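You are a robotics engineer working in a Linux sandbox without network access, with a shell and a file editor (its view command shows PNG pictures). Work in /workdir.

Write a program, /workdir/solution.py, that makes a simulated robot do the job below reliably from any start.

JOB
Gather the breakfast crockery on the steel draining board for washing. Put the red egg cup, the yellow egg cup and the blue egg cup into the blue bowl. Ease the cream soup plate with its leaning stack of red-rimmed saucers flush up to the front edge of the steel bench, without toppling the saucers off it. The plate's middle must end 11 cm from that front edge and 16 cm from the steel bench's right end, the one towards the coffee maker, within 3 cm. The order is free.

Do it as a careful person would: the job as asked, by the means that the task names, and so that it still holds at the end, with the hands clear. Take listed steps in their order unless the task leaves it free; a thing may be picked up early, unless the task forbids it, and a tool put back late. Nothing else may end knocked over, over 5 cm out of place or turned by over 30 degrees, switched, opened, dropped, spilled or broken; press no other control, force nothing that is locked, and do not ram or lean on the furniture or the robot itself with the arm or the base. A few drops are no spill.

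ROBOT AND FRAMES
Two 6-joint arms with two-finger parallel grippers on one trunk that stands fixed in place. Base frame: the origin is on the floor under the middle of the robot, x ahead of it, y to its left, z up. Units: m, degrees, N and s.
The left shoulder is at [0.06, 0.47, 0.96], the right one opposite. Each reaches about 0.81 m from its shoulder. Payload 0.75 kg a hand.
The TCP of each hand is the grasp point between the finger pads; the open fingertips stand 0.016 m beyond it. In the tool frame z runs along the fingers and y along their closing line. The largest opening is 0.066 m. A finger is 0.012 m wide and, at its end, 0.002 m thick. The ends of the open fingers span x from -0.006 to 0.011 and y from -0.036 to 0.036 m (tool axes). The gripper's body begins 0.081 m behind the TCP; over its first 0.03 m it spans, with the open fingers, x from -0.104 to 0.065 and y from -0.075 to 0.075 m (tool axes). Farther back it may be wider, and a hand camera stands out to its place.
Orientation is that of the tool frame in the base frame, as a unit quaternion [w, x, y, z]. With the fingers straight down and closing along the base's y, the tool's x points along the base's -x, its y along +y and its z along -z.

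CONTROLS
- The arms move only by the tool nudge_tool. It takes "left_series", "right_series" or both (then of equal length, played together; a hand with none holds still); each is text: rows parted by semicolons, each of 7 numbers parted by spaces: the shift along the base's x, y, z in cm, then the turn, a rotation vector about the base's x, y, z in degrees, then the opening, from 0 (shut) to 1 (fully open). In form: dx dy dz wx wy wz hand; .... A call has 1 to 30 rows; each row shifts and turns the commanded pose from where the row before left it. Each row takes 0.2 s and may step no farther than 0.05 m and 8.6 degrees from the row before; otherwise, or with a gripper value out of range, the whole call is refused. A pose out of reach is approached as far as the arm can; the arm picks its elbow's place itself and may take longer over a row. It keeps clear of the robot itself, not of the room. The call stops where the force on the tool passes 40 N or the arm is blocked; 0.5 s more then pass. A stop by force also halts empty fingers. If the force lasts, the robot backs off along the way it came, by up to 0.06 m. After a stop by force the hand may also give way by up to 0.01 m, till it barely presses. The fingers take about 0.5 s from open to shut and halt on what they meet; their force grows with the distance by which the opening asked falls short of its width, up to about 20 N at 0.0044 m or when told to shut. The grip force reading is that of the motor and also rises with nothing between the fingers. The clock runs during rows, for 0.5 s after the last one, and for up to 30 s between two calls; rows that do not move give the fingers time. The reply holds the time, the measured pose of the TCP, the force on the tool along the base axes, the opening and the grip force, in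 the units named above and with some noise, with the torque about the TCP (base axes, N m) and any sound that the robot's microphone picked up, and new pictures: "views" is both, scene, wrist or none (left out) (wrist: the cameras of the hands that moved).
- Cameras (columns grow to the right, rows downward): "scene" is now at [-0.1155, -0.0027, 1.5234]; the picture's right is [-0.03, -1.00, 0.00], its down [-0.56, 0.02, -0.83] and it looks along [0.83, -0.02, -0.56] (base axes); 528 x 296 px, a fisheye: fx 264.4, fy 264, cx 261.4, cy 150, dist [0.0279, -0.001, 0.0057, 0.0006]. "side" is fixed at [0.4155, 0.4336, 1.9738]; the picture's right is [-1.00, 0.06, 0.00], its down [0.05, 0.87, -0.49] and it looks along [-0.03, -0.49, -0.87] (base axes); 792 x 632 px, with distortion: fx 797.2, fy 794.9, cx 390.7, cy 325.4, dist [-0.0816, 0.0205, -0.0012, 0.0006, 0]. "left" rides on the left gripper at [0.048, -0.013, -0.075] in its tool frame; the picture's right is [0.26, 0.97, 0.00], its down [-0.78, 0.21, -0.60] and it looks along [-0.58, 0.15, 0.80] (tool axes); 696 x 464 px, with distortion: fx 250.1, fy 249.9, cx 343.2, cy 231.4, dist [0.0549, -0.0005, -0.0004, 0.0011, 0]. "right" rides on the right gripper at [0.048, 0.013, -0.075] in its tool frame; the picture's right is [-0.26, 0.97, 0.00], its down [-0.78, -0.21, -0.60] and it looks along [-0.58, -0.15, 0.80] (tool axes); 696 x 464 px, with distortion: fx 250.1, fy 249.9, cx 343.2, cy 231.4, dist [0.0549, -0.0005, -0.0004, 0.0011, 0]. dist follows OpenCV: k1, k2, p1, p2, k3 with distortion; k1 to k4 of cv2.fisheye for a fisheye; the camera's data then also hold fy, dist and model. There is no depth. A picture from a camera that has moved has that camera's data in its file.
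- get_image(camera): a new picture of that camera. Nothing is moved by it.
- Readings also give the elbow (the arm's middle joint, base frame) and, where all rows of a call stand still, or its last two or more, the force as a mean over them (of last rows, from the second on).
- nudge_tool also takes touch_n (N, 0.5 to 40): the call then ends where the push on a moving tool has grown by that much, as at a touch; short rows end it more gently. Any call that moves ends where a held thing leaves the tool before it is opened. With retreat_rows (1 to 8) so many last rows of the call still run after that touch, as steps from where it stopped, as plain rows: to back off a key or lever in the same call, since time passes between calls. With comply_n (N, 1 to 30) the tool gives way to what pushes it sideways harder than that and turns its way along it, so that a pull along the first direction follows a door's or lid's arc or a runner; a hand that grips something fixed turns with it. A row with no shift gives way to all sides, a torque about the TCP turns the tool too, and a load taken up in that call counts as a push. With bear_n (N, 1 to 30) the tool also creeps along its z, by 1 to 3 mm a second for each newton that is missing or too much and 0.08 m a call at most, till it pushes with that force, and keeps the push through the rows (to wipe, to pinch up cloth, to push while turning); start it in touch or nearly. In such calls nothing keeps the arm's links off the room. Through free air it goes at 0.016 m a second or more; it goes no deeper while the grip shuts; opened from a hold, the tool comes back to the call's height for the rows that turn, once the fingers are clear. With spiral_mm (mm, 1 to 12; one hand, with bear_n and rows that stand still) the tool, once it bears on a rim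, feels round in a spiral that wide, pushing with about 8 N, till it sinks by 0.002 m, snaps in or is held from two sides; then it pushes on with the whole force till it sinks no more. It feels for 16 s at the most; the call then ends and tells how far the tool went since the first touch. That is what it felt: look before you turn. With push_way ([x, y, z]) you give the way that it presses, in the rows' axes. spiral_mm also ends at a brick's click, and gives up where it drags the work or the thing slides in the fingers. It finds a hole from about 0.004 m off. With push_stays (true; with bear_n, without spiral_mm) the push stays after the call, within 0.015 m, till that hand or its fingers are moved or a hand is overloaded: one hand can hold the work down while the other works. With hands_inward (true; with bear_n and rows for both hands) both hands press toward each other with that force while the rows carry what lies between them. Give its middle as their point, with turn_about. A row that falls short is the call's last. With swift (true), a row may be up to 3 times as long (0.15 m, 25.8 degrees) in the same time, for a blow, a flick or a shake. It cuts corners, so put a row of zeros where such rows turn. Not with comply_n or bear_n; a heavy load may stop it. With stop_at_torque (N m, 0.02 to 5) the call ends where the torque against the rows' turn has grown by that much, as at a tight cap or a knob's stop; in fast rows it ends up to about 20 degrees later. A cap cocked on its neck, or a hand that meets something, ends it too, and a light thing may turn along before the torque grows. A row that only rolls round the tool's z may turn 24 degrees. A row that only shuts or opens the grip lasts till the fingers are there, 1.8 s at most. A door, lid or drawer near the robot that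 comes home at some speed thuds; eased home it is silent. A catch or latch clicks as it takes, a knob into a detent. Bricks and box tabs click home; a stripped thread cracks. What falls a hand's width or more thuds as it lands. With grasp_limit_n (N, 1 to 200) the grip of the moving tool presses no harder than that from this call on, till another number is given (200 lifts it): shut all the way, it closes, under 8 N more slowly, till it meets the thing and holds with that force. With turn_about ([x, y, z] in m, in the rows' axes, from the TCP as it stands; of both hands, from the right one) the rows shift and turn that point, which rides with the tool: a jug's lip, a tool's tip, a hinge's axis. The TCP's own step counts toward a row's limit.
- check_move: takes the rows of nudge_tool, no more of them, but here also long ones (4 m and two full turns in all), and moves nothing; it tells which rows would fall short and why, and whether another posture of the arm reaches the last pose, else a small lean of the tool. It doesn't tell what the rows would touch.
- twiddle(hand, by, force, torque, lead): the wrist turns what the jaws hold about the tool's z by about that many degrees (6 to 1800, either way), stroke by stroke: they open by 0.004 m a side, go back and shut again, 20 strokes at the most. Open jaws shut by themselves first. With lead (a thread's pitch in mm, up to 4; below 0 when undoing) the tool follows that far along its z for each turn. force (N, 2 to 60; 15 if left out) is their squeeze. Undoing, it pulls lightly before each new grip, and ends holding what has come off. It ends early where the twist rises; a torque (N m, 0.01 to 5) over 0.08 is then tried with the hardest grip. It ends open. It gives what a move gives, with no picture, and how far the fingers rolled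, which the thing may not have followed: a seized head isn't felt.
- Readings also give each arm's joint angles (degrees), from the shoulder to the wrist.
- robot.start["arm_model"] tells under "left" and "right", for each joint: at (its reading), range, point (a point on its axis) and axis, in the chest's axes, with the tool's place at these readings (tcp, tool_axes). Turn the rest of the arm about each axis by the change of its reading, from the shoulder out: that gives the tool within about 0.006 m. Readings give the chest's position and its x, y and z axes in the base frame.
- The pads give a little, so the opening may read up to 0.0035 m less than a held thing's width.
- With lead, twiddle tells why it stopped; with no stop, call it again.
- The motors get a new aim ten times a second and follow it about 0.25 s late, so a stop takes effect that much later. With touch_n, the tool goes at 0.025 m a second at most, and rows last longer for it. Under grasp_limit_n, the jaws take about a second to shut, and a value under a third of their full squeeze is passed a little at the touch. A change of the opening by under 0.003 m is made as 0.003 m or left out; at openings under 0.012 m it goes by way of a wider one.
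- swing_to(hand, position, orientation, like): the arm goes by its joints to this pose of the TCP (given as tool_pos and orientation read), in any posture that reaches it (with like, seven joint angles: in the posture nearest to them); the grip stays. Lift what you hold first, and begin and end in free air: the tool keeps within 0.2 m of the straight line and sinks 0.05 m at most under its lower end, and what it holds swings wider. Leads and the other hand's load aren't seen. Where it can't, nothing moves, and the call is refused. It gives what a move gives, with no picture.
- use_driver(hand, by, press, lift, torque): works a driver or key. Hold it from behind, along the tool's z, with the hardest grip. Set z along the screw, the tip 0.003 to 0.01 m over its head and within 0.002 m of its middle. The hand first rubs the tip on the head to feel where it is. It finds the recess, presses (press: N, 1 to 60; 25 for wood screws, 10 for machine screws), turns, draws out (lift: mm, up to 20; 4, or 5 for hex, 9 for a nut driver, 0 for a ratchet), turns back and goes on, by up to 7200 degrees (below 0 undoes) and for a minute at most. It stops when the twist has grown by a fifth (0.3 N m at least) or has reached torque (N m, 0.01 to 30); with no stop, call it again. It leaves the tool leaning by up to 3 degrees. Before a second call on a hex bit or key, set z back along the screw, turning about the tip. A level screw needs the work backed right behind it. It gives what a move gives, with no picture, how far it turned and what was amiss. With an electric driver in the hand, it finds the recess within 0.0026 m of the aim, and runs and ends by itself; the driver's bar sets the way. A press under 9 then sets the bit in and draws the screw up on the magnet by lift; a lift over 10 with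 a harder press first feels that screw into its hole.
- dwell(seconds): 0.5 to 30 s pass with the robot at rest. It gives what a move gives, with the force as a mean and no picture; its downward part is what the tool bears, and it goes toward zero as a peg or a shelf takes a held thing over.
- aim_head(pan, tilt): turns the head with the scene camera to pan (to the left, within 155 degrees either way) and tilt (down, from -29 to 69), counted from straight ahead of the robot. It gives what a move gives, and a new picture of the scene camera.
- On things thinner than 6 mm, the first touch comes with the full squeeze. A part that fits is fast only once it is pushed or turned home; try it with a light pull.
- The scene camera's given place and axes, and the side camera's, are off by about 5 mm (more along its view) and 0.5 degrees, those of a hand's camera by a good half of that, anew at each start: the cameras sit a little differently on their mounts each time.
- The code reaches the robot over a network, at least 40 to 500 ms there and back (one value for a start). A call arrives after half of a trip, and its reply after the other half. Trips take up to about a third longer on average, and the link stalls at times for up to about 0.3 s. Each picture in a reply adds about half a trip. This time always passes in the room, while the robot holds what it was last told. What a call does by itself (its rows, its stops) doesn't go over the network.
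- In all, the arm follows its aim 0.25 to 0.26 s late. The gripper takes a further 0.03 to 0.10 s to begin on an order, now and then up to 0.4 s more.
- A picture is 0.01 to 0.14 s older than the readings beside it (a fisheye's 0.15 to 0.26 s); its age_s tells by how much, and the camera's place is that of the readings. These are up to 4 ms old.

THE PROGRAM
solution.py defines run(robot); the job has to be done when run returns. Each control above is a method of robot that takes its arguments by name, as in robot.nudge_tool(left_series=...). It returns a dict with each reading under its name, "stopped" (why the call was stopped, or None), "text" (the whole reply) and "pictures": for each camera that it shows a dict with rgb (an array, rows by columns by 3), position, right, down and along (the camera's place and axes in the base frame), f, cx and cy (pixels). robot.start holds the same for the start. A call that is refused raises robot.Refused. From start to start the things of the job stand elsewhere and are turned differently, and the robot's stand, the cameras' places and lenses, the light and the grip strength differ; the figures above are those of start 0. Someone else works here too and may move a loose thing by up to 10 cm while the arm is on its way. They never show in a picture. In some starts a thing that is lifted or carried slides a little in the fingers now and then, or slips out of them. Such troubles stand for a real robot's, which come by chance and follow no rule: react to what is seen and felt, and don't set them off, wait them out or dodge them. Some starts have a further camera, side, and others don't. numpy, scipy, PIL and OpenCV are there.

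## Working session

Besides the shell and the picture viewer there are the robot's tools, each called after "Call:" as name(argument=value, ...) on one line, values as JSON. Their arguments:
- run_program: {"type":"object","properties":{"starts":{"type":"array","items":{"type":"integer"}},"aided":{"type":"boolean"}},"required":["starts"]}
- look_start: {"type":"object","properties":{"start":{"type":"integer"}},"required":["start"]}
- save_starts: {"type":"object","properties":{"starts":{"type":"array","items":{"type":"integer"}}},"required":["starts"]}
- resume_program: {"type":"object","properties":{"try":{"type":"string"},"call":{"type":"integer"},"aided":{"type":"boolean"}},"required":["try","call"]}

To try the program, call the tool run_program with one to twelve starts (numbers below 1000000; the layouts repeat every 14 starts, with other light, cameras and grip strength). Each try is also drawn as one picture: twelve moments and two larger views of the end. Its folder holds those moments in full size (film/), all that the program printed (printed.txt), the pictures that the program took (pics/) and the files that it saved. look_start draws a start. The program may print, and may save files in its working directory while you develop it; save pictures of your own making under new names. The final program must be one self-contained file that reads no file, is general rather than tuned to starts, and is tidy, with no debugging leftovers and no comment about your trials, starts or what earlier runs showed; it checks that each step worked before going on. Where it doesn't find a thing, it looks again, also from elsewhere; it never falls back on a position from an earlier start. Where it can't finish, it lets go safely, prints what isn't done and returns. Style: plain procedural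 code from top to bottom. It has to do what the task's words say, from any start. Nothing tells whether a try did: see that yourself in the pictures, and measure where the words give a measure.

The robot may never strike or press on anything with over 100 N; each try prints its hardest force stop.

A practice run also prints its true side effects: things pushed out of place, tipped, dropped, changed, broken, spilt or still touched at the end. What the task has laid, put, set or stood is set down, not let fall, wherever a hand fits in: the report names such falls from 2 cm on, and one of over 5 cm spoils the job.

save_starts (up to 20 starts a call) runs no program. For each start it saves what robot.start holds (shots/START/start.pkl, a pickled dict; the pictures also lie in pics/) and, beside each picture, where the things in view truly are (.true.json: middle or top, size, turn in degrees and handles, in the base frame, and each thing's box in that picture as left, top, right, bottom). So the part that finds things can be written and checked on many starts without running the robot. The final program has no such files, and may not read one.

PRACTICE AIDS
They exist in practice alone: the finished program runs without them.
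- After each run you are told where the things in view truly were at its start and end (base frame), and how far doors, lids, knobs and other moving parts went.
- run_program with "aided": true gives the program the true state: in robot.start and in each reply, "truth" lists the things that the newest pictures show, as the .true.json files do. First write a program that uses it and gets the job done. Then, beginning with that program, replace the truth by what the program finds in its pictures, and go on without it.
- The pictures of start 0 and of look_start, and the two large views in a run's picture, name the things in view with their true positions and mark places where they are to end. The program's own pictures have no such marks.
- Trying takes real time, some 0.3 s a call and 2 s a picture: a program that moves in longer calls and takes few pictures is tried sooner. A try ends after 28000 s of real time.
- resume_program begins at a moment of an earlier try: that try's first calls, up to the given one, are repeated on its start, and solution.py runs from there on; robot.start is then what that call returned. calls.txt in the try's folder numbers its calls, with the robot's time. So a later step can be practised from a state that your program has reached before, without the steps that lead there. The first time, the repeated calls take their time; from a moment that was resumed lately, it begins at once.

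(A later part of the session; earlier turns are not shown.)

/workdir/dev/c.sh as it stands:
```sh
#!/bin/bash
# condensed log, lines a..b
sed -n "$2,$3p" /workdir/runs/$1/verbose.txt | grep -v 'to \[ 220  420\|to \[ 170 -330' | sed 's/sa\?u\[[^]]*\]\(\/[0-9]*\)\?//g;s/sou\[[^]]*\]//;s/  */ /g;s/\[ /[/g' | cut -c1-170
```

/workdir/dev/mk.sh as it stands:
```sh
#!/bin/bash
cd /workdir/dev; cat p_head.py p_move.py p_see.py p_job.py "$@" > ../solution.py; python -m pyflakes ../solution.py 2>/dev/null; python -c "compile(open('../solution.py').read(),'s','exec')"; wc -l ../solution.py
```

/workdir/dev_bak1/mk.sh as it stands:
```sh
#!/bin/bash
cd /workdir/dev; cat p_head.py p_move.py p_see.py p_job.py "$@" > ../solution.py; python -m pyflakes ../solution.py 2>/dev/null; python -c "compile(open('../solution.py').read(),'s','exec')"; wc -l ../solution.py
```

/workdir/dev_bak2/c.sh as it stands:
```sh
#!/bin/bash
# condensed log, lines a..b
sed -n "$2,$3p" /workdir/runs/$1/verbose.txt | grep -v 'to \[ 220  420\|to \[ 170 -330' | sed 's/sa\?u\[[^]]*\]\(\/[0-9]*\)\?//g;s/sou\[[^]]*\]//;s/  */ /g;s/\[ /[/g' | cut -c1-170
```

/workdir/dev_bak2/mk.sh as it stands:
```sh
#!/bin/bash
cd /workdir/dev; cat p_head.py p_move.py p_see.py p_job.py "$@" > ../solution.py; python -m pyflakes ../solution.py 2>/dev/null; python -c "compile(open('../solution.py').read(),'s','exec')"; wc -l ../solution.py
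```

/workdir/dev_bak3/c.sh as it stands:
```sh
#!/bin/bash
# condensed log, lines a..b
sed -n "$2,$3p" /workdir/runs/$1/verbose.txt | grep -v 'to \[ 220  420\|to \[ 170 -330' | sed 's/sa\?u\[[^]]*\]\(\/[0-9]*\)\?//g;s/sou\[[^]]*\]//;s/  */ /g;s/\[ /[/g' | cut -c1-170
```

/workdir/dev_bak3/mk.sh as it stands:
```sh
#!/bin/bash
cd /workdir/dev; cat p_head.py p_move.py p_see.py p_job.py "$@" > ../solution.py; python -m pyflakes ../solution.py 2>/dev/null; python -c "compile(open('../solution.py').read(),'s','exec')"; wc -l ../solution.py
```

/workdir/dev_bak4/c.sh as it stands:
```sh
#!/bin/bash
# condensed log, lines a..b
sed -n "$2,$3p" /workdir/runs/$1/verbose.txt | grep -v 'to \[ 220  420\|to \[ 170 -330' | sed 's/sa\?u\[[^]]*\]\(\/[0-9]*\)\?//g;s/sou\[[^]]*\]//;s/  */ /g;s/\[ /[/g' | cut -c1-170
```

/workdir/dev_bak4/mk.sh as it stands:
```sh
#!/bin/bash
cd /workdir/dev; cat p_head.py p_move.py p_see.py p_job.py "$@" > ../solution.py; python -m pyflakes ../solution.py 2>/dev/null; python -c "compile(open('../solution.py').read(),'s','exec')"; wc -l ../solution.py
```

Call:
run_program(starts=[28,29,30,33,35,37], aided=true)

```text
start 28: the program ran to its end; ended at 262 s after 157 calls; force stops 0; side effects: none; picture: runs/024_start28/film.png
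truly, at the start (base frame, m): egg cup middle [0.399, -0.258, 0.92], turned -163.0 degrees; bowl middle [0.56, 0.074, 0.932], turned 163.0 degrees; egg cup middle [0.41, 0.062, 0.92], turned 26.0 degrees; egg cup middle [0.445, -0.05, 0.92], turned -105.0 degrees; soup plate middle [0.6, -0.15, 0.92], turned -90.0 degrees; steel draining board top [0.55, -0.08, 0.9], turned -90.0 degrees; coffee maker switch middle [0.524, -0.386, 1.01], turned to -0.0 degrees (shut 0.0, open 24.0); saucer middle [0.605, -0.161, 0.925], turned -90.0 degrees; saucer middle [0.6, -0.156, 0.916], turned -90.0 degrees; small jar middle [0.43, -0.378, 0.851], turned -90.0 degrees; coffee maker water arm with the filter lid middle [0.465, -0.55, 1.228], turned to 0.0 degrees (shut 0.0, open 75.0); filter holder middle [0.444, -0.571, 1.15], turned -116.0 degrees; coffee maker middle [0.504, -0.505, 1.076], turned -136.0 degrees; coffee jug middle [0.446, -0.578, 1.024], turned -104.0 degrees
truly, at the end (base frame, m): egg cup middle [0.526, 0.079, 0.94], turned -103.0 degrees; bowl middle [0.552, 0.076, 0.932], turned 168.0 degrees; egg cup middle [0.558, 0.051, 0.931], turned 12.0 degrees; egg cup middle [0.576, 0.088, 0.94], turned -136.0 degrees; soup plate middle [0.6, -0.15, 0.92], turned -90.0 degrees; steel draining board top [0.55, -0.08, 0.9], turned -90.0 degrees; filter holder middle [0.444, -0.571, 1.15], turned -116.0 degrees; coffee maker water arm with the filter lid middle [0.465, -0.55, 1.228], turned to 0.0 degrees (shut 0.0, open 75.0); coffee maker switch middle [0.524, -0.386, 1.01], turned to -0.0 degrees (shut 0.0, open 24.0); coffee jug middle [0.446, -0.578, 1.024], turned -104.0 degrees; small jar middle [0.43, -0.378, 0.851], turned -90.0 degrees; coffee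 maker middle [0.504, -0.505, 1.076], turned -136.0 degrees; dishwasher power button middle [0.346, -0.383, 0.757], slid to -0.0 (shut 0.0, open 0.004); dishwasher start button middle [0.346, -0.455, 0.757], slid to -0.0 (shut 0.0, open 0.004)
truly, parts that move: coffee maker switch turns from 0 (shut) to 24 (open) degrees: -0 at the start, -0 to -0 on the way, -0 at the end; coffee maker water arm with the filter lid turns from 0 (shut) to 75 (open) degrees: 0 at the start, 0 to 0 on the way, 0 at the end; dishwasher power button slides from 0 (shut) to 4 (open) mm: -0 at the start, -0 to -0 on the way, -0 at the end; pull-out bread board slides from 0 (shut) to 320 (open) mm: 0 at the start, 0 to 0 on the way, 0 at the end; top sink bench drawer slides from 0 (shut) to 380 (open) mm: 0 at the start, 0 to 0 on the way, 0 at the end; second sink bench drawer slides from 0 (shut) to 380 (open) mm: 0 at the start, 0 to 0 on the way, 0 at the end; dishwasher start button slides from 0 (shut) to 4 (open) mm: -0 at the start, -0 to -0 on the way, -0 at the end
Setback: the red egg cup slipped out of the fingers
Setback: the yellow egg cup slipped out of the fingers
Setback: the blue egg cup slipped out of the fingers
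Done.

start 29: the program ran to its end; ended at 425 s after 222 calls; force stops 0; side effects: none; picture: runs/024_start29/film.png
truly, at the start (base frame, m): egg cup middle [0.371, -0.266, 0.92], turned 87.0 degrees; bowl middle [0.55, 0.053, 0.932], turned 93.0 degrees; egg cup middle [0.406, 0.029, 0.92], turned -52.0 degrees; egg cup middle [0.382, -0.047, 0.92], turned -101.0 degrees; soup plate middle [0.55, -0.15, 0.92], turned -90.0 degrees; steel draining board top [0.5, -0.08, 0.9], turned -90.0 degrees; coffee maker switch middle [0.474, -0.386, 1.01], turned to -0.0 degrees (shut 0.0, open 24.0); saucer middle [0.555, -0.161, 0.925], turned -90.0 degrees; coffee maker water arm with the filter lid middle [0.415, -0.55, 1.228], turned to 0.0 degrees (shut 0.0, open 75.0); saucer middle [0.55, -0.156, 0.916], turned -90.0 degrees; coffee maker middle [0.454, -0.505, 1.076], turned -136.0 degrees; filter holder middle [0.394, -0.571, 1.15], turned -116.0 degrees; small jar middle [0.38, -0.378, 0.851], turned -90.0 degrees; coffee maker tank lid middle [0.576, -0.488, 1.274], turned to 100.0 degrees (shut 0.0, open 105.0); coffee jug middle [0.396, -0.578, 1.024], turned -104.0 degrees; pull-out bread board middle [0.541, -0.096, 0.836], slid to 0.0 (shut 0.0, open 0.32)
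truly, at the end (base frame, m): egg cup middle [0.574, 0.082, 0.936], turned 119.0 degrees; bowl middle [0.554, 0.067, 0.932], turned 83.0 degrees; egg cup middle [0.553, 0.042, 0.931], turned -123.0 degrees; egg cup middle [0.525, 0.071, 0.945], turned -27.0 degrees; soup plate middle [0.55, -0.15, 0.92], turned -90.0 degrees; steel draining board top [0.5, -0.08, 0.9], turned -90.0 degrees; filter holder middle [0.394, -0.571, 1.15], turned -116.0 degrees; coffee maker water arm with the filter lid middle [0.415, -0.55, 1.228], turned to 0.0 degrees (shut 0.0, open 75.0); coffee maker switch middle [0.474, -0.386, 1.01], turned to -0.0 degrees (shut 0.0, open 24.0); coffee jug middle [0.396, -0.578, 1.024], turned -104.0 degrees; small jar middle [0.38, -0.378, 0.851], turned -90.0 degrees; coffee maker middle [0.454, -0.505, 1.076], turned -136.0 degrees; dishwasher power button middle [0.296, -0.383, 0.757], slid to -0.0 (shut 0.0, open 0.004); kettle switch middle [0.368, -0.482, 1.536], turned to 0.0 degrees (shut 0.0, open 14.0)
truly, parts that move: coffee maker switch turns from 0 (shut) to 24 (open) degrees: -0 at the start, -0 to -0 on the way, -0 at the end; coffee maker water arm with the filter lid turns from 0 (shut) to 75 (open) degrees: 0 at the start, 0 to 0 on the way, 0 at the end; coffee maker tank lid turns from 0 (shut) to 105 (open) degrees: 100 at the start, 100 to 100 on the way, 100 at the end; pull-out bread board slides from 0 (shut) to 320 (open) mm: 0 at the start, 0 to 0 on the way, 0 at the end; dishwasher power button slides from 0 (shut) to 4 (open) mm: -0 at the start, -0 to -0 on the way, -0 at the end; dishwasher start button slides from 0 (shut) to 4 (open) mm: -0 at the start, -0 to -0 on the way, -0 at the end; top sink bench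 drawer slides from 0 (shut) to 380 (open) mm: 0 at the start, 0 to 0 on the way, 0 at the end; second sink bench drawer slides from 0 (shut) to 380 (open) mm: 0 at the start, 0 to 0 on the way, 0 at the end
Setback: the red egg cup slipped out of the fingers
Setback: the yellow egg cup has changed its place
Setback: the blue egg cup slipped out of the fingers
Setback: the yellow egg cup slipped out of the fingers
Setback: the yellow egg cup has changed its place
Done.

start 30: the program ran to its end; ended at 317 s after 175 calls; force stops 0; side effects: none; picture: runs/024_start30/film.png
truly, at the start (base frame, m): egg cup middle [0.305, -0.252, 0.92], turned -79.0 degrees; bowl middle [0.515, 0.069, 0.932], turned -11.0 degrees; egg cup middle [0.357, 0.001, 0.92], turned 97.0 degrees; egg cup middle [0.279, -0.037, 0.92], turned 149.0 degrees; soup plate middle [0.5, -0.15, 0.92], turned -90.0 degrees; steel draining board top [0.45, -0.08, 0.9], turned -90.0 degrees; coffee maker switch middle [0.424, -0.386, 1.01], turned to -0.0 degrees (shut 0.0, open 24.0); saucer middle [0.505, -0.161, 0.925], turned -90.0 degrees; saucer middle [0.5, -0.156, 0.916], turned -90.0 degrees; coffee maker middle [0.404, -0.505, 1.076], turned -136.0 degrees; coffee maker water arm with the filter lid middle [0.365, -0.55, 1.228], turned to 0.0 degrees (shut 0.0, open 75.0); small jar middle [0.33, -0.378, 0.851], turned -90.0 degrees; filter holder middle [0.344, -0.571, 1.15], turned -116.0 degrees; coffee maker tank lid middle [0.526, -0.488, 1.274], turned to 100.0 degrees (shut 0.0, open 105.0); pull-out bread board middle [0.491, -0.097, 0.836], slid to 0.0 (shut 0.0, open 0.32); tap spout middle [0.694, 0.367, 1.187], turned to 18.0 degrees (shut -50.0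, open 50.0)
truly, at the end (base frame, m): egg cup middle [0.478, 0.068, 0.943], turned -37.0 degrees; bowl middle [0.506, 0.071, 0.932], turned -11.0 degrees; egg cup middle [0.514, 0.049, 0.931], turned 102.0 degrees; egg cup middle [0.526, 0.088, 0.94], turned 110.0 degrees; soup plate middle [0.5, -0.15, 0.92], turned -90.0 degrees; steel draining board top [0.45, -0.08, 0.9], turned -90.0 degrees; coffee maker switch middle [0.424, -0.386, 1.01], turned to -0.0 degrees (shut 0.0, open 24.0); filter holder middle [0.344, -0.571, 1.15], turned -116.0 degrees; coffee maker water arm with the filter lid middle [0.365, -0.55, 1.228], turned to 0.0 degrees (shut 0.0, open 75.0); coffee jug middle [0.346, -0.578, 1.024], turned -104.0 degrees; coffee maker middle [0.404, -0.505, 1.076], turned -136.0 degrees; small jar middle [0.33, -0.378, 0.851], turned -90.0 degrees; dishwasher power button middle [0.246, -0.383, 0.757], slid to -0.0 (shut 0.0, open 0.004); coffee maker tank lid middle [0.526, -0.488, 1.274], turned to 100.0 degrees (shut 0.0, open 105.0); dishwasher start button middle [0.246, -0.455, 0.757], slid to -0.0 (shut 0.0, open 0.004); saucer middle [0.505, -0.161, 0.925], turned -90.0 degrees
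truly, parts that move: coffee maker switch turns from 0 (shut) to 24 (open) degrees: -0 at the start, -0 to -0 on the way, -0 at the end; coffee maker water arm with the filter lid turns from 0 (shut) to 75 (open) degrees: 0 at the start, 0 to 0 on the way, 0 at the end; coffee maker tank lid turns from 0 (shut) to 105 (open) degrees: 100 at the start, 100 to 100 on the way, 100 at the end; pull-out bread board slides from 0 (shut) to 320 (open) mm: 0 at the start, 0 to 0 on the way, 0 at the end; tap spout turns from -50 (shut) to 50 (open) degrees: 18 at the start, 18 to 18 on the way, 18 at the end; dishwasher power button slides from 0 (shut) to 4 (open) mm: -0 at the start, -0 to -0 on the way, -0 at the end; dishwasher start button slides from 0 (shut) to 4 (open) mm: -0 at the start, -0 to -0 on the way, -0 at the end; top sink bench drawer slides from 0 (shut) to 380 (open) mm: 0 at the start, 0 to 0 on the way, 0 at the end
Setback: the yellow egg cup has changed its place
Setback: the red egg cup slipped out of the fingers
Setback: the yellow egg cup slipped out of the fingers
Setback: the blue egg cup slipped out of the fingers
Done.

start 33: the program ran to its end; ended at 265 s after 162 calls; force stops 0; side effects: none; picture: runs/024_start33/film.png
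truly, at the start (base frame, m): egg cup middle [0.421, -0.229, 0.92], turned -179.0 degrees; bowl middle [0.565, 0.06, 0.932], turned -86.0 degrees; egg cup middle [0.439, 0.095, 0.92], turned -16.0 degrees; egg cup middle [0.372, -0.032, 0.92], turned -157.0 degrees; soup plate middle [0.6, -0.15, 0.92], turned -90.0 degrees; steel draining board top [0.55, -0.08, 0.9], turned -90.0 degrees; coffee maker switch middle [0.524, -0.386, 1.01], turned to -0.0 degrees (shut 0.0, open 24.0); coffee maker water arm with the filter lid middle [0.465, -0.55, 1.228], turned to 0.0 degrees (shut 0.0, open 75.0); filter holder middle [0.444, -0.571, 1.15], turned -116.0 degrees; small jar middle [0.43, -0.378, 0.851], turned -90.0 degrees; coffee maker middle [0.504, -0.505, 1.076], turned -136.0 degrees; saucer middle [0.605, -0.161, 0.925], turned -90.0 degrees; saucer middle [0.6, -0.156, 0.916], turned -90.0 degrees; coffee jug middle [0.446, -0.578, 1.024], turned -104.0 degrees; coffee maker tank lid middle [0.626, -0.488, 1.274], turned to 100.0 degrees (shut 0.0, open 105.0)
truly, at the end (base frame, m): egg cup middle [0.534, 0.061, 0.945], turned -127.0 degrees; bowl middle [0.564, 0.059, 0.932], turned -91.0 degrees; egg cup middle [0.569, 0.042, 0.928], turned -16.0 degrees; egg cup middle [0.566, 0.088, 0.938], turned 156.0 degrees; soup plate middle [0.6, -0.15, 0.92], turned -90.0 degrees; steel draining board top [0.55, -0.08, 0.9], turned -90.0 degrees; filter holder middle [0.444, -0.571, 1.15], turned -116.0 degrees; coffee maker water arm with the filter lid middle [0.465, -0.55, 1.228], turned to 0.0 degrees (shut 0.0, open 75.0); coffee maker switch middle [0.524, -0.386, 1.01], turned to -0.0 degrees (shut 0.0, open 24.0); coffee jug middle [0.446,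 -0.578, 1.024], turned -104.0 degrees; small jar middle [0.43, -0.378, 0.851], turned -90.0 degrees; coffee maker middle [0.504, -0.505, 1.076], turned -136.0 degrees; dishwasher power button middle [0.346, -0.383, 0.757], slid to -0.0 (shut 0.0, open 0.004); dishwasher start button middle [0.346, -0.455, 0.757], slid to -0.0 (shut 0.0, open 0.004)
truly, parts that move: coffee maker switch turns from 0 (shut) to 24 (open) degrees: -0 at the start, -0 to -0 on the way, -0 at the end; coffee maker water arm with the filter lid turns from 0 (shut) to 75 (open) degrees: 0 at the start, 0 to 0 on the way, 0 at the end; coffee maker tank lid turns from 0 (shut) to 105 (open) degrees: 100 at the start, 100 to 100 on the way, 100 at the end; dishwasher power button slides from 0 (shut) to 4 (open) mm: -0 at the start, -0 to -0 on the way, -0 at the end; pull-out bread board slides from 0 (shut) to 320 (open) mm: 0 at the start, 0 to 0 on the way, 0 at the end; top sink bench drawer slides from 0 (shut) to 380 (open) mm: 0 at the start, 0 to 0 on the way, 0 at the end; second sink bench drawer slides from 0 (shut) to 380 (open) mm: 0 at the start, 0 to 0 on the way, 0 at the end; dishwasher start button slides from 0 (shut) to 4 (open) mm: -0 at the start, -0 to -0 on the way, -0 at the end
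Setback: the red egg cup slipped out of the fingers
Setback: the yellow egg cup slipped out of the fingers
Setback: the blue egg cup slipped out of the fingers
Done.

start 35: the program ran to its end; ended at 302 s after 184 calls; force stops 0; side effects: egg cup was dropped, not set down; egg cup was let fall 6 cm into its place; picture: runs/024_start35/film.png
truly, at the start (base frame, m): egg cup middle [0.341, -0.132, 0.92], turned 156.0 degrees; bowl middle [0.472, 0.133, 0.932], turned 88.0 degrees; egg cup middle [0.335, 0.123, 0.92], turned 13.0 degrees; egg cup middle [0.408, -0.053, 0.92], turned 94.0 degrees; soup plate middle [0.55, -0.1, 0.92], turned -90.0 degrees; steel draining board top [0.5, -0.03, 0.9], turned -90.0 degrees; coffee maker switch middle [0.474, -0.336, 1.01], turned to -0.0 degrees (shut 0.0, open 24.0); saucer middle [0.555, -0.111, 0.925], turned -90.0 degrees; saucer middle [0.55, -0.106, 0.916], turned -90.0 degrees; small jar middle [0.38, -0.328, 0.851], turned -90.0 degrees; coffee maker middle [0.454, -0.455, 1.076], turned -136.0 degrees; filter holder middle [0.394, -0.521, 1.15], turned -116.0 degrees; coffee maker water arm with the filter lid middle [0.415, -0.5, 1.228], turned to 0.0 degrees (shut 0.0, open 75.0); pull-out bread board middle [0.541, -0.046, 0.836], slid to 0.0 (shut 0.0, open 0.32); coffee jug middle [0.396, -0.528, 1.024], turned -104.0 degrees
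truly, at the end (base frame, m): egg cup middle [0.441, 0.125, 0.947], turned -168.0 degrees; bowl middle [0.472, 0.133, 0.932], turned 85.0 degrees; egg cup middle [0.475, 0.16, 0.94], turned 21.0 degrees; egg cup middle [0.48, 0.12, 0.928], turned 97.0 degrees; soup plate middle [0.55, -0.1, 0.92], turned -90.0 degrees; steel draining board top [0.5, -0.03, 0.9], turned -90.0 degrees; filter holder middle [0.394, -0.521, 1.15], turned -116.0 degrees; coffee maker water arm with the filter lid middle [0.415, -0.5, 1.228], turned to 0.0 degrees (shut 0.0, open 75.0); coffee jug middle [0.396, -0.528, 1.024], turned -104.0 degrees; coffee maker switch middle [0.474, -0.336, 1.01], turned to -0.0 degrees (shut 0.0, open 24.0); coffee maker middle [0.454, -0.455, 1.076], turned -136.0 degrees; dishwasher power button middle [0.296, -0.333, 0.757], slid to -0.0 (shut 0.0, open 0.004); dishwasher start button middle [0.296, -0.405, 0.757], slid to -0.0 (shut 0.0, open 0.004); coffee maker tank lid middle [0.576, -0.438, 1.274], turned to 100.0 degrees (shut 0.0, open 105.0); kettle switch middle [0.368, -0.432, 1.536], turned to 0.0 degrees (shut 0.0, open 14.0)
truly, parts that move: coffee maker switch turns from 0 (shut) to 24 (open) degrees: -0 at the start, -0 to -0 on the way, -0 at the end; coffee maker water arm with the filter lid turns from 0 (shut) to 75 (open) degrees: 0 at the start, 0 to 0 on the way, 0 at the end; pull-out bread board slides from 0 (shut) to 320 (open) mm: 0 at the start, 0 to 0 on the way, 0 at the end; dishwasher power button slides from 0 (shut) to 4 (open) mm: -0 at the start, -0 to -0 on the way, -0 at the end; dishwasher start button slides from 0 (shut) to 4 (open) mm: -0 at the start, -0 to -0 on the way, -0 at the end; coffee maker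 tank lid turns from 0 (shut) to 105 (open) degrees: 100 at the start, 100 to 100 on the way, 100 at the end; kettle switch turns from 0 (shut) to 14 (open) degrees: 0 at the start, 0 to 0 on the way, 0 at the end; top sink bench drawer slides from 0 (shut) to 380 (open) mm: 0 at the start, 0 to 0 on the way, 0 at the end
Setback: the red egg cup has changed its place
Setback: the yellow egg cup slipped out of the fingers
Setback: the blue egg cup slipped out of the fingers
Setback: the fingers missed the blue egg cup
Setback: the red egg cup slipped out of the fingers
Done.

start 37: the program ran to its end; ended at 385 s after 203 calls; force stops 0; side effects: none; picture: runs/024_start37/film.png
truly, at the start (base frame, m): egg cup middle [0.337, -0.098, 0.92], turned -121.0 degrees; bowl middle [0.529, 0.15, 0.932], turned 93.0 degrees; egg cup middle [0.381, 0.192, 0.92], turned -17.0 degrees; egg cup middle [0.397, -0.003, 0.92], turned 26.0 degrees; soup plate middle [0.55, -0.05, 0.92], turned -90.0 degrees; steel draining board top [0.5, 0.02, 0.9], turned -90.0 degrees; coffee maker switch middle [0.474, -0.286, 1.01], turned to -0.0 degrees (shut 0.0, open 24.0); small jar middle [0.38, -0.278, 0.851], turned -90.0 degrees; coffee maker middle [0.454, -0.405, 1.076], turned -136.0 degrees; saucer middle [0.555, -0.061, 0.925], turned -90.0 degrees; filter holder middle [0.394, -0.471, 1.15], turned -116.0 degrees; saucer middle [0.55, -0.056, 0.916], turned -90.0 degrees; coffee maker water arm with the filter lid middle [0.415, -0.45, 1.228], turned to 0.0 degrees (shut 0.0, open 75.0); coffee jug middle [0.396, -0.478, 1.024], turned -104.0 degrees; dishwasher power button middle [0.296, -0.283, 0.757], slid to -0.0 (shut 0.0, open 0.004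); coffee maker tank lid middle [0.576, -0.388, 1.274], turned to 100.0 degrees (shut 0.0, open 105.0)
truly, at the end (base frame, m): egg cup middle [0.53, 0.172, 0.935], turned -157.0 degrees; bowl middle [0.532, 0.151, 0.932], turned 89.0 degrees; egg cup middle [0.537, 0.131, 0.929], turned -10.0 degrees; egg cup middle [0.541, 0.389, 0.766], turned -178.0 degrees; soup plate middle [0.55, -0.05, 0.92], turned -90.0 degrees; steel draining board top [0.5, 0.02, 0.9], turned -90.0 degrees; filter holder middle [0.394, -0.471, 1.15], turned -116.0 degrees; coffee maker water arm with the filter lid middle [0.415, -0.45, 1.228], turned to 0.0 degrees (shut 0.0, open 75.0); coffee jug middle [0.396, -0.478, 1.024], turned -104.0 degrees; coffee maker switch middle [0.474, -0.286, 1.01], turned to -0.0 degrees (shut 0.0, open 24.0); coffee maker middle [0.454, -0.405, 1.076], turned -136.0 degrees; coffee maker tank lid middle [0.576, -0.388, 1.274], turned to 100.0 degrees (shut 0.0, open 105.0); dishwasher start button middle [0.296, -0.355, 0.757], slid to -0.0 (shut 0.0, open 0.004); kettle switch middle [0.368, -0.382, 1.536], turned to 0.0 degrees (shut 0.0, open 14.0); dishwasher power button middle [0.296, -0.283, 0.757], slid to -0.0 (shut 0.0, open 0.004); plastic lid middle [0.435, -0.605, 0.926], turned -90.0 degrees
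truly, parts that move: coffee maker switch turns from 0 (shut) to 24 (open) degrees: -0 at the start, -0 to -0 on the way, -0 at the end; coffee maker water arm with the filter lid turns from 0 (shut) to 75 (open) degrees: 0 at the start, 0 to 0 on the way, 0 at the end; dishwasher power button slides from 0 (shut) to 4 (open) mm: -0 at the start, -0 to -0 on the way, -0 at the end; coffee maker tank lid turns from 0 (shut) to 105 (open) degrees: 100 at the start, 100 to 100 on the way, 100 at the end; dishwasher start button slides from 0 (shut) to 4 (open) mm: -0 at the start, -0 to -0 on the way, -0 at the end; kettle switch turns from 0 (shut) to 14 (open) degrees: 0 at the start, 0 to 0 on the way, 0 at the end; pull-out bread board slides from 0 (shut) to 320 (open) mm: 0 at the start, 0 to 0 on the way, 0 at the end; top sink bench drawer slides from 0 (shut) to 380 (open) mm: 0 at the start, 0 to 0 on the way, 0 at the end
Setback: the red egg cup slipped out of the fingers
Setback: the yellow egg cup slipped out of the fingers
Setback: the yellow egg cup has changed its place
Setback: the blue egg cup slipped out of the fingers
Setback: the yellow egg cup has changed its place
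Not done: the yellow egg cup is not in the bowl
```

```bash
cd /workdir/dev; ./n.sh 024; grep -c DROP ../runs/024_*/verbose.txt; grep -h "^pick_cup\|^set_on\|^search" ../runs/024_*/verbose.txt | sort | uniq -c
```

```text
== 024_start28
     !! the red egg cup slipped out of the fingers
    [ 2 -16 -32] -14 dz [1] held b(0,0,0) z930 r15/2 -> b(-1,0,0) z924 r12
     !! the yellow egg cup slipped out of the fingers
    [ -4 28 -19] -32 dz [-2, 1, -1] held b(0,3,0) z927 r18/9 z942 r23/11 -> b(0,3,0) z926 r17/7 z938 r24/5
     !! the blue egg cup slipped out of the fingers
    [-30 0 -16] 17 dz [0, 4, 3] held b(-1,2,0) z930 r23/23 z937 r23/13 z946 r30/8 -> b(-7,-1,0) z931 r26/29 z940 r26/23 z940 r27/44
== 024_start29
     !! the red egg cup slipped out of the fingers
     !! the yellow egg cup has changed its place
    [ 2 -16 -32] 1 dz [0] held b(0,0,0) z928 r11/4 -> b(0,0,0) z924 r12
     !! the blue egg cup slipped out of the fingers
    [ -2 28 -17] -31 dz [0, 0, 1] held b(0,3,1)/2 z927 r15/2 z942 r27 -> b(3,10,0) z925 r16/4 z939 r25/7
     !! the yellow egg cup slipped out of the fingers
     !! the yellow egg cup has changed its place
    [-32 6 -13] 16 dz [4, 2, 1] held b(1,4,0) z931 r25/29 z936 r24/30 z949 r28/7 -> b(1,4,0) z931 r25/29 z936 r25/30 z945 r29/9
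== 024_start30
     !! the yellow egg cup has changed its place
     !! the red egg cup slipped out of the fingers
    [ 2 -16 -32] 2 dz [-1] held b(0,0,0) z927 r15 -> b(-3,-2,0) z924 r12
     !! the yellow egg cup slipped out of the fingers
    [ -2 28 -19] -31 dz [0, 0, 0] held b(0,3,0) z926 r16/6 z943 r26/10 -> b(1,5,0) z927 r17/9 z938 r24/7
     !! the blue egg cup slipped out of the fingers
    [-32 -2 -14] 18 dz [1, 1, -1] held b(-2,3,0) z930 r23/24 z936 r22/24 z948 r31/11 -> b(-7,-1,0) z931 r23/25 z940 r26/42 z943 r28/18
== 024_start33
     !! the red egg cup slipped out of the fingers
    [ 2 -16 -30] 2 dz [-2] held b(0,0,0) z930 r15/2 -> b(-4,-3,0) z924 r10
     !! the yellow egg cup slipped out of the fingers
    [ -4 28 -17] -31 dz [1, 2, 3] held b(3,-3,0) z924 r14 z947 r29/3 -> b(4,1,0) z925 r15/2 z940 r27/6
     !! the blue egg cup slipped out of the fingers
    [-28 4 -20] 33 dz [1, 4, 9] held b(-1,1,0) z926 r16/7 z940 r28/16 z958 r33/17 -> b(-1,1,0) z928 r18/12 z938 r29/28 z945 r30/6
== 024_start35
     !! the red egg cup has changed its place
     !! the yellow egg cup slipped out of the fingers
    [ 2 -16 -34] -28 dz [0] held b(0,0,0) z928 r14/82 -> b(-1,0,0) z925 r12/86
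     !! the blue egg cup slipped out of the fingers
     !! the fingers missed the blue egg cup
     !! the red egg cup slipped out of the fingers
    [-32 -8 -12] 33 dz [1, 1, 1] held b(-1,-1,0) z928 r16/77 z941 r27/62 z951 r31/11 -> b(-1,-1,0) z928 r15/78 z940 r27/62 z947 r32/6
== 024_start37
     !! the red egg cup slipped out of the fingers
    [ 2 -16 -32] 1 dz [0] held b(0,0,0) z929 r16/1 -> b(0,0,0) z924 r12
     !! the yellow egg cup slipped out of the fingers
     !! the yellow egg cup has changed its place
     !! the blue egg cup slipped out of the fingers
    [ -4 28 -22] -30 dz [0, 1, 1] held b(3,-7,0) z928 r18/13 z943 r24/80 -> b(3,1,0) z929 r21/19 z935 r21/70
     !! the yellow egg cup has changed its place
../runs/024_start28/verbose.txt:3
../runs/024_start29/verbose.txt:3
../runs/024_start30/verbose.txt:3
../runs/024_start33/verbose.txt:3
../runs/024_start35/verbose.txt:3
../runs/024_start37/verbose.txt:3
      9 pick_cup left blue
     12 pick_cup left red
     15 pick_cup left yellow
      5 pick_cup right blue
      2 pick_cup right yellow
      5 search_cups
      7 set_on_bench right
```

```bash
cd /workdir/dev; grep -n "DROP\|!!\|^pick\|^set_\|^search\|  scene" ../runs/024_start37/verbose.txt | sed 's/  */ /g' | cut -c1-170
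```

```text
4: scene True [ 290 -194] {'plate': [549, -45], 'bowl': [527, 150], 'red': [380, 193], 'yellow': [399, 0], 'blue': [339, -94]} [0.78, 0.69, 0.64] set() way [-151 12]
5:pick_cup left red
18:set_in_bowl left
20: DROP red 0 6 [ 506 164 1027]
21: !! the red egg cup slipped out of the fingers
24: scene True [ 289 -193] {'plate': [548, -44], 'bowl': [527, 150], 'red': [377, 192], 'yellow': [398, 1], 'blue': [338, -93]} [0.74, 0.7, 0.64] set() way [-151 12]
25:pick_cup left red
38:set_in_bowl left
64: scene True [ 289 -193] {'plate': [548, -44], 'bowl': [527, 153], 'yellow': [398, 1], 'blue': [338, -93]} [0.03, 0.68, 0.65] {'red'} way [-151 12]
65:pick_cup left yellow
76:set_in_bowl left
78: DROP yellow 6 9 [ 507 166 1034]
79: !! the yellow egg cup slipped out of the fingers
82: scene True [ 290 -194] {'plate': [548, -44], 'bowl': [528, 150], 'blue': [338, -93]} [0.05, 0.2, 0.63] {'red'} way [-150 11]
84: scene True [ 288 -194] {'plate': [546, -45], 'bowl': [525, 154], 'blue': [336, -93]} [0.05, 0.25, 0.65] {'red'} way [-150 11]
86: scene True [ 293 -195] {'plate': [550, -43], 'bowl': [528, 154], 'blue': [339, -93]} [0.03, 0.26, 0.64] {'red'} way [-149 10]
87:search_cups
102:pick_cup left yellow
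107: !! the yellow egg cup has changed its place
110: scene True [ 289 -194] {'plate': [548, -45], 'bowl': [527, 150], 'blue': [338, -94]} [0.03, 0.2, 0.61] {'red'} way [-151 11]
112: scene True [ 290 -197] {'plate': [547, -44], 'bowl': [525, 153], 'blue': [336, -92]} [0.03, 0.2, 0.6] {'red'} way [-149 9]
114: scene True [ 293 -196] {'plate': [550, -44], 'bowl': [528, 155], 'blue': [339, -93]} [0.03, 0.2, 0.7] {'red'} way [-149 10]
115:search_cups
129:pick_cup left blue
141:set_in_bowl left
143: DROP blue 11 14 [ 521 167 1032]
144: !! the blue egg cup slipped out of the fingers
147: scene True [ 291 -197] {'plate': [548, -45], 'bowl': [526, 150], 'blue': [437, 113]} [0.05, 0.16, 0.35] {'red'} way [-150 10]
149: scene True [ 290 -196] {'plate': [547, -45], 'bowl': [526, 152], 'blue': [437, 112]} [0.03, 0.17, 0.37] {'red'} way [-149 11]
151: scene True [ 292 -196] {'plate': [550, -44], 'bowl': [528, 155], 'blue': [434, 116]} [0.03, 0.25, 0.34] {'red'} way [-150 10]
152:search_cups
184:pick_cup left blue
202:set_in_bowl left
232: scene True [ 291 -196] {'plate': [548, -44], 'bowl': [532, 151]} [0.02, 0.14, 0.17] {'red', 'blue'} way [-149 10]
234: scene True [ 289 -195] {'plate': [546, -45], 'bowl': [530, 153]} [0.01, 0.17, 0.21] {'red', 'blue'} way [-149 10]
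236: scene True [ 292 -196] {'plate': [549, -44], 'bowl': [534, 154]} [0.01, 0.22, 0.19] {'red', 'blue'} way [-150 10]
237:search_cups
253:pick_cup left yellow
258: !! the yellow egg cup has changed its place
262: scene True [ 291 -197] {'plate': [548, -45], 'bowl': [531, 151]} [0.01, 0.2, 0.18] {'red', 'blue'} way [-149 10]
264: scene True [ 290 -197] {'plate': [546, -44], 'bowl': [530, 154]} [0.01, 0.22, 0.15] {'red', 'blue'} way [-149 9]
266: scene True [ 292 -196] {'plate': [550, -43], 'bowl': [534, 154]} [0.01, 0.21, 0.19] {'red', 'blue'} way [-151 9]
```

```bash
cd /workdir/dev; n=$(grep -n 'DROP blue' ../runs/024_start35/verbose.txt | cut -d: -f1); ./c.sh 024_start35 $((n-8)) $((n+40))
```

```text
 look 19 left egg[341 -134 920] bow[471 133 932] egg[382 48 920] egg[472 121 925]/86 
 cup blue [339 -134 923] [-0. 0.] 0.98 err [-2 0 3]
 l t122 to [339 -134 949] tilt35 err [-2 1 -2] F25 w65.9 
 lowered t126 [339 -134 939] err [-2 0 -1] 
 look 20 left egg[341 -134 920] bow[471 133 932] egg[382 48 920] egg[472 121 925]/86 
 cup blue [339 -134 923] [0. 0.] 0.70 err [-2 0 3]
set_in_bowl left
 l t130 to [336 -133 1025] tilt34 err [1 -3 -2] F30 w42.9 
 DROP blue 6 13 [474 146 1042]
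 !! the blue egg cup slipped out of the fingers
 look 21 scene egg[390 3 920] bow[471 133 932] egg[384 50 920] egg[472 121 925]/86 
 scene True [303 -248] {'plate': [568, -100], 'bowl': [494, 135], 'red': [404, 55], 'blue': [409, 4]} [0.72, 0.27, 0.79] {'yellow'} way [-154 12]
pick_cup left blue
 l t149 to [403 54 1036] tilt20 err [-2 1 -12] F20 w65.9 
 look 22 left egg[390 3 920] bow[471 133 932] egg[384 50 920] egg[472 121 925]/86 
 cup blue [387 1 917] [3. 3.] 0.51 err [-3 -2 -3]
 cup blue [388 -20 907] [70. 40.] 0.40 err [-2 -23 -13]
 l t151 to [389 25 983] tilt15 err [0 -1 -5] F23 w65.9 
 look 23 left egg[390 3 920] bow[471 133 932] egg[384 50 920] egg[472 121 925]/86 
 cup blue [392 -11 921] [-6. 28.] 0.81 err [2 -14 1]
 l t153 to [392 -11 947] tilt15 err [0 1 -6] F26 w65.9 
 lowered t155 [392 -11 937] err [0 0 1] 
 look 24 left egg[390 3 920] bow[471 133 932] egg[384 50 920] egg[472 121 925]/86 
 cup blue [399 -21 913] [-16. 51.] 0.69 err [9 -24 -7]
 l t157 to [399 -21 929] tilt15 err [-2 3 -10] F26 w65.9 
 lowered t157 [399 -21 919] err [-2 3 0] 
 look 25 left egg[390 3 920] bow[471 133 932] egg[384 50 920] egg[472 121 925]/86 
 cup blue [411 -31 898] [-26. 33.] 0.66 err [21 -34 -22]
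 l t159 to [411 -31 919] tilt15 err [-1 -2 -1] F30 w65.9 
 lowered t161 [411 -31 914] err [0 -3 4] 
 look 26 left egg[396 2 920] bow[471 133 932] egg[384 50 920] egg[472 121 925]/86 
 cup blue [411 -18 905] [-24. 27.] 0.56 err [15 -20 -15]
 l t163 to [411 -18 918] tilt15 err [-1 0 1] F32 w65.9 
 lowered t163 [411 -18 921] err [-1 0 -2] 
 look 27 left egg[397 4 920] bow[471 133 932] egg[384 50 920] egg[472 121 925]/86 
 cup blue [410 -26 907] [-22. 47.] 0.55 err [13 -30 -13]
 l t164 to [410 -26 919] tilt15 err [1 1 0] F30 w65.9 
 lowered t167 [410 -26 913] err [1 1 5] 
 look 28 left egg[398 4 920] bow[471 133 932] egg[384 50 920] egg[472 121 925]/86 
 cup blue [410 -24 911] [-18. 52.] 0.56 err [12 -28 -9]
 !! the fingers missed the blue egg cup
 l t174 to [396 -5 1025] tilt15 err [3 -3 1] F8 w65.9 
 look 29 scene egg[414 13 920] bow[471 133 932] egg[384 50 920] egg[472 121 925]/86 
 scene True [303 -248] {'plate': [568, -100], 'bowl': [494, 134], 'red': [404, 55], 'blue': [434, 12]} [0.7, 0.28, 0.52] {'yellow'} way [-154 11]
pick_cup left red
 l t185 to [357 72 1036] tilt25 err [-3 2 -14] F15 w65.9 
```

```bash
cd /workdir/dev; cat show.py | head -30; python show.py 3 0.62 024.35:20,22,23,24,25,28; ./c.sh 024_start37 76 108
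```

```text
import sys
exec(open('/workdir/dev/p_head.py').read()+open('/workdir/dev/p_move.py').read()+open('/workdir/dev/p_see.py').read()+open('/workdir/dev/viz.py').read())
import pickle,glob
from mont import mont
ims=[]
for a in sys.argv[3:]:
    run,ks=a.split(':'); run=run.replace('.','_start'); L=pickle.load(open(sorted(glob.glob(f'/workdir/runs/{run}/log.pkl')+glob.glob(f'/workdir/runs/{run}_*/log.pkl'))[0],'rb'))
    for k in ks.split(','):
        l=L[int(k)]; p=l['pic']; im=p['rgb'][...,::-1].copy()
        for kind,name,x,m in l['fits']:
            if kind=='cup': draw_cup(im,p,x)
            elif kind=='cloud': dots(im,p,x[::2],dict(red=(255,255,0),yellow=(255,0,0),blue=(0,255,255))[name]) if len(x) else None
            else: draw_dish(im,p,[*x,0,0][:5],0.066 if name=='bowl' else 0.105,(255,0,255))
        im=im[30:380,130:570] if l['cam']!='scene' else cv2.resize(cv2.convertScaleAbs(im[40:215,160:380],alpha=1.8),None,fx=2,fy=2,interpolation=cv2.INTER_CUBIC)
        im=im.copy(); cv2.putText(im,f'{run}:{k}',(3,14),0,0.5,(0,255,255),1); ims.append(im)
mont(ims,int(sys.argv[1]),'/workdir/m_a.png',float(sys.argv[2]))
set_in_bowl left
 l t100 to [393 -12 1025] tilt25 err [1 -3 -1] F14 w41.2 
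 DROP yellow 6 9 [507 166 1034]
 !! the yellow egg cup slipped out of the fingers
 look 16 scene egg[337 -98 920] bow[529 150 932] egg[531 138 924] egg[541 389 766] 
 scene True [290 -194] {'plate': [548, -44], 'bowl': [528, 150], 'blue': [338, -93]} [0.05, 0.2, 0.63] {'red'} way [-150 11]
 look 17 scene egg[337 -98 920] bow[529 150 932] egg[531 138 924] egg[541 389 766] 
 scene True [288 -194] {'plate': [546, -45], 'bowl': [525, 154], 'blue': [336, -93]} [0.05, 0.25, 0.65] {'red'} way [-150 11]
 look 18 scene egg[337 -98 920] bow[529 150 932] egg[531 138 924] egg[541 389 766] 
 scene True [293 -195] {'plate': [550, -43], 'bowl': [528, 154], 'blue': [339, -93]} [0.03, 0.26, 0.64] {'red'} way [-149 10]
search_cups
 l t122 to [513 165 1077] tilt15 err [-4 2 -15] F29 w65.8 
 l t122 to [513 165 1077] tilt15 err [1 -3 -2] F32 w65.8 
 l t129 to [513 165 1077] tilt15 err [2 0 17] F25 w65.8 
 l t131 to [513 165 1077] tilt15 err [3 -1 -18] F35 w65.8 
 look 19 left egg[337 -98 920] bow[529 150 932] egg[531 138 924] egg[541 389 766] 
 l t138 to [513 165 1077] tilt15 err [-2 2 14] F20 w65.8 
 l t139 to [513 165 1077] tilt15 err [3 0 -8] F26 w65.8 
 dish bowl [543 154 964] [-1. 2.] 0.66 err [14 4 1]
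 patch red 1 [0 -12]
 l t141 to [348 177 1113] tilt15 err [2 -2 0] F18 w65.8 
 look 20 left egg[337 -98 920] bow[529 150 932] egg[531 138 924] egg[541 389 766] 
 cup yellow [483 329 903] [-28. -15.] 0.51 err [-58 -60 137]
 cup yellow [485 315 897] [-77. 8.] 0.15 err [-56 -74 131]
pick_cup left yellow
 l t148 to [435 345 1019] tilt25 err [-4 2 -6] F14 w65.8 
 look 21 left egg[337 -98 920] bow[529 150 932] egg[531 138 924] egg[541 389 766] 
 cup yellow [474 377 902] [-29. 5.] 0.48 err [-67 -12 136]
 cup yellow [454 365 891] [-91. -4.] 0.06 err [-87 -24 125]
 !! the yellow egg cup has changed its place
```

View /workdir/m_a.png

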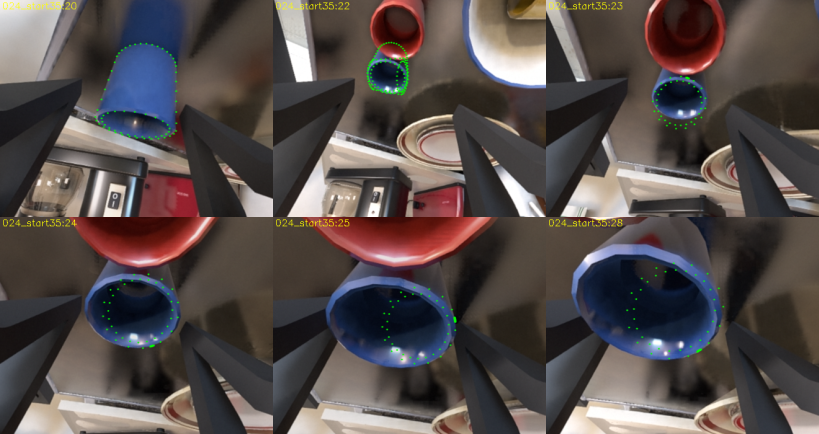

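```bash
cd /workdir/dev; ./mk.sh; cp ../solution.py final_v2.py.txt; awk 'length>120{print FILENAME": "FNR}' ../solution.py; sed -n 36,66p ../solution.py; python - <<'EOF'
import ast,re
s=open('/workdir/solution.py').read(); t=ast.parse(s)
names=[n.name for n in t.body if isinstance(n,(ast.FunctionDef,ast.ClassDef))]+[x.id for n in t.body if isinstance(n,ast.Assign) for g in n.targets for x in ast.walk(g) if isinstance(x,ast.Name)]
print('unused:',[n for n in names if len(re.findall(r'\b%s\b'%n,s))<2], 'open(' in s, 'truth' in s)
EOF
```

```text
1083 ../solution.py
CUP_TOP, CUP_FOOT, CUP_HEIGHT, CUP_WALL = 0.0225, 0.0195, 0.040, 0.0034
HUES = {"red": 2.0, "yellow": 50.0, "blue": 222.0}
SATURATIONS = {"red": (0.25, 0.5), "yellow": (0.3, 0.55), "blue": (0.08, 0.3)}
GLARE = 0.35                            # the saturation that a cup's glaze loses where it is overexposed
# A ring is an edge in a dish's pattern: its radius, its depth under the rim, and a weight, above 0 if paler inside.
BOWL = SimpleNamespace(name="bowl", radius=0.069, height=0.063, outside="blue", least_mark=0.25, tips=[0.0],
                       rings=[(0.0660, 0.0, 1.0)])
PLATE = SimpleNamespace(name="plate", radius=0.105, height=0.040, outside=None, least_mark=0.45, tips=[-0.06, 0, 0.06],
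                        rings=[(0.105, 0.0, 1.0), (0.097, 0.003, -0.5), (0.0905, 0.0075, 0.5)])
BOWL_WALL = ([0.0, 0.033, 0.046, 0.057, 0.063, 0.066], [0.057, 0.057, 0.043, 0.029, 0.015, 0.0])  # radii, depths
FILLING_DEPTH = 0.019                   # of the top of a cup in the bowl, under the rim

# The handling.
CARRY_Z = 1.025
APPROACH = [0.10, 0.05, 0.0]            # heights over a cup from which the hand looks at it
SWERVES = [0, 0, 35, -35]               # from the straight approach to a cup, by the number of failed picks
GRIP_HEIGHT = 0.016                     # of the TCP over the centre of a standing cup
# A triangle of seats in the bowl: distance from the middle, direction from the arm's bearing, and how much each counts.
SEATS = [(0.017, -45, 2.0), (0.029, 135, 2.0), (0.031, -135, 0.3)]
NESTLING = [0.007, 0.0035, 0.0]         # the steps in which a cup follows the bowl's wall inwards to join others
LEAN = 10                               # of such a cup towards the bowl's middle, which gets its foot down first
CUP_GRIP, RIM_GRIP, LOST_GRIP = (0.033, 0.05), (0.0007, 0.02), 0.025  # what the shut fingers read
PINCH_RADIUS, PINCH_TILT, PINCH_OPENING = 0.100, 55, 0.044
PLATE_GOAL, PLATE_TOLERANCE = (0.11, 0.16), 0.015
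DISAGREEMENT = np.array([0.015, 0.03, 0.0])  # the most by which head and hand place the same thing apart
SEARCH_PLACES = [(0.10, 0.33), (0.10, 0.12), (0.26, 0.30), (0.24, 0.16)]
ROUNDS, SEARCHES = 16, 4


class Setback(Exception):
    """A step did not work; the robot recovers, looks anew and tries again."""
unused: [] False False
```

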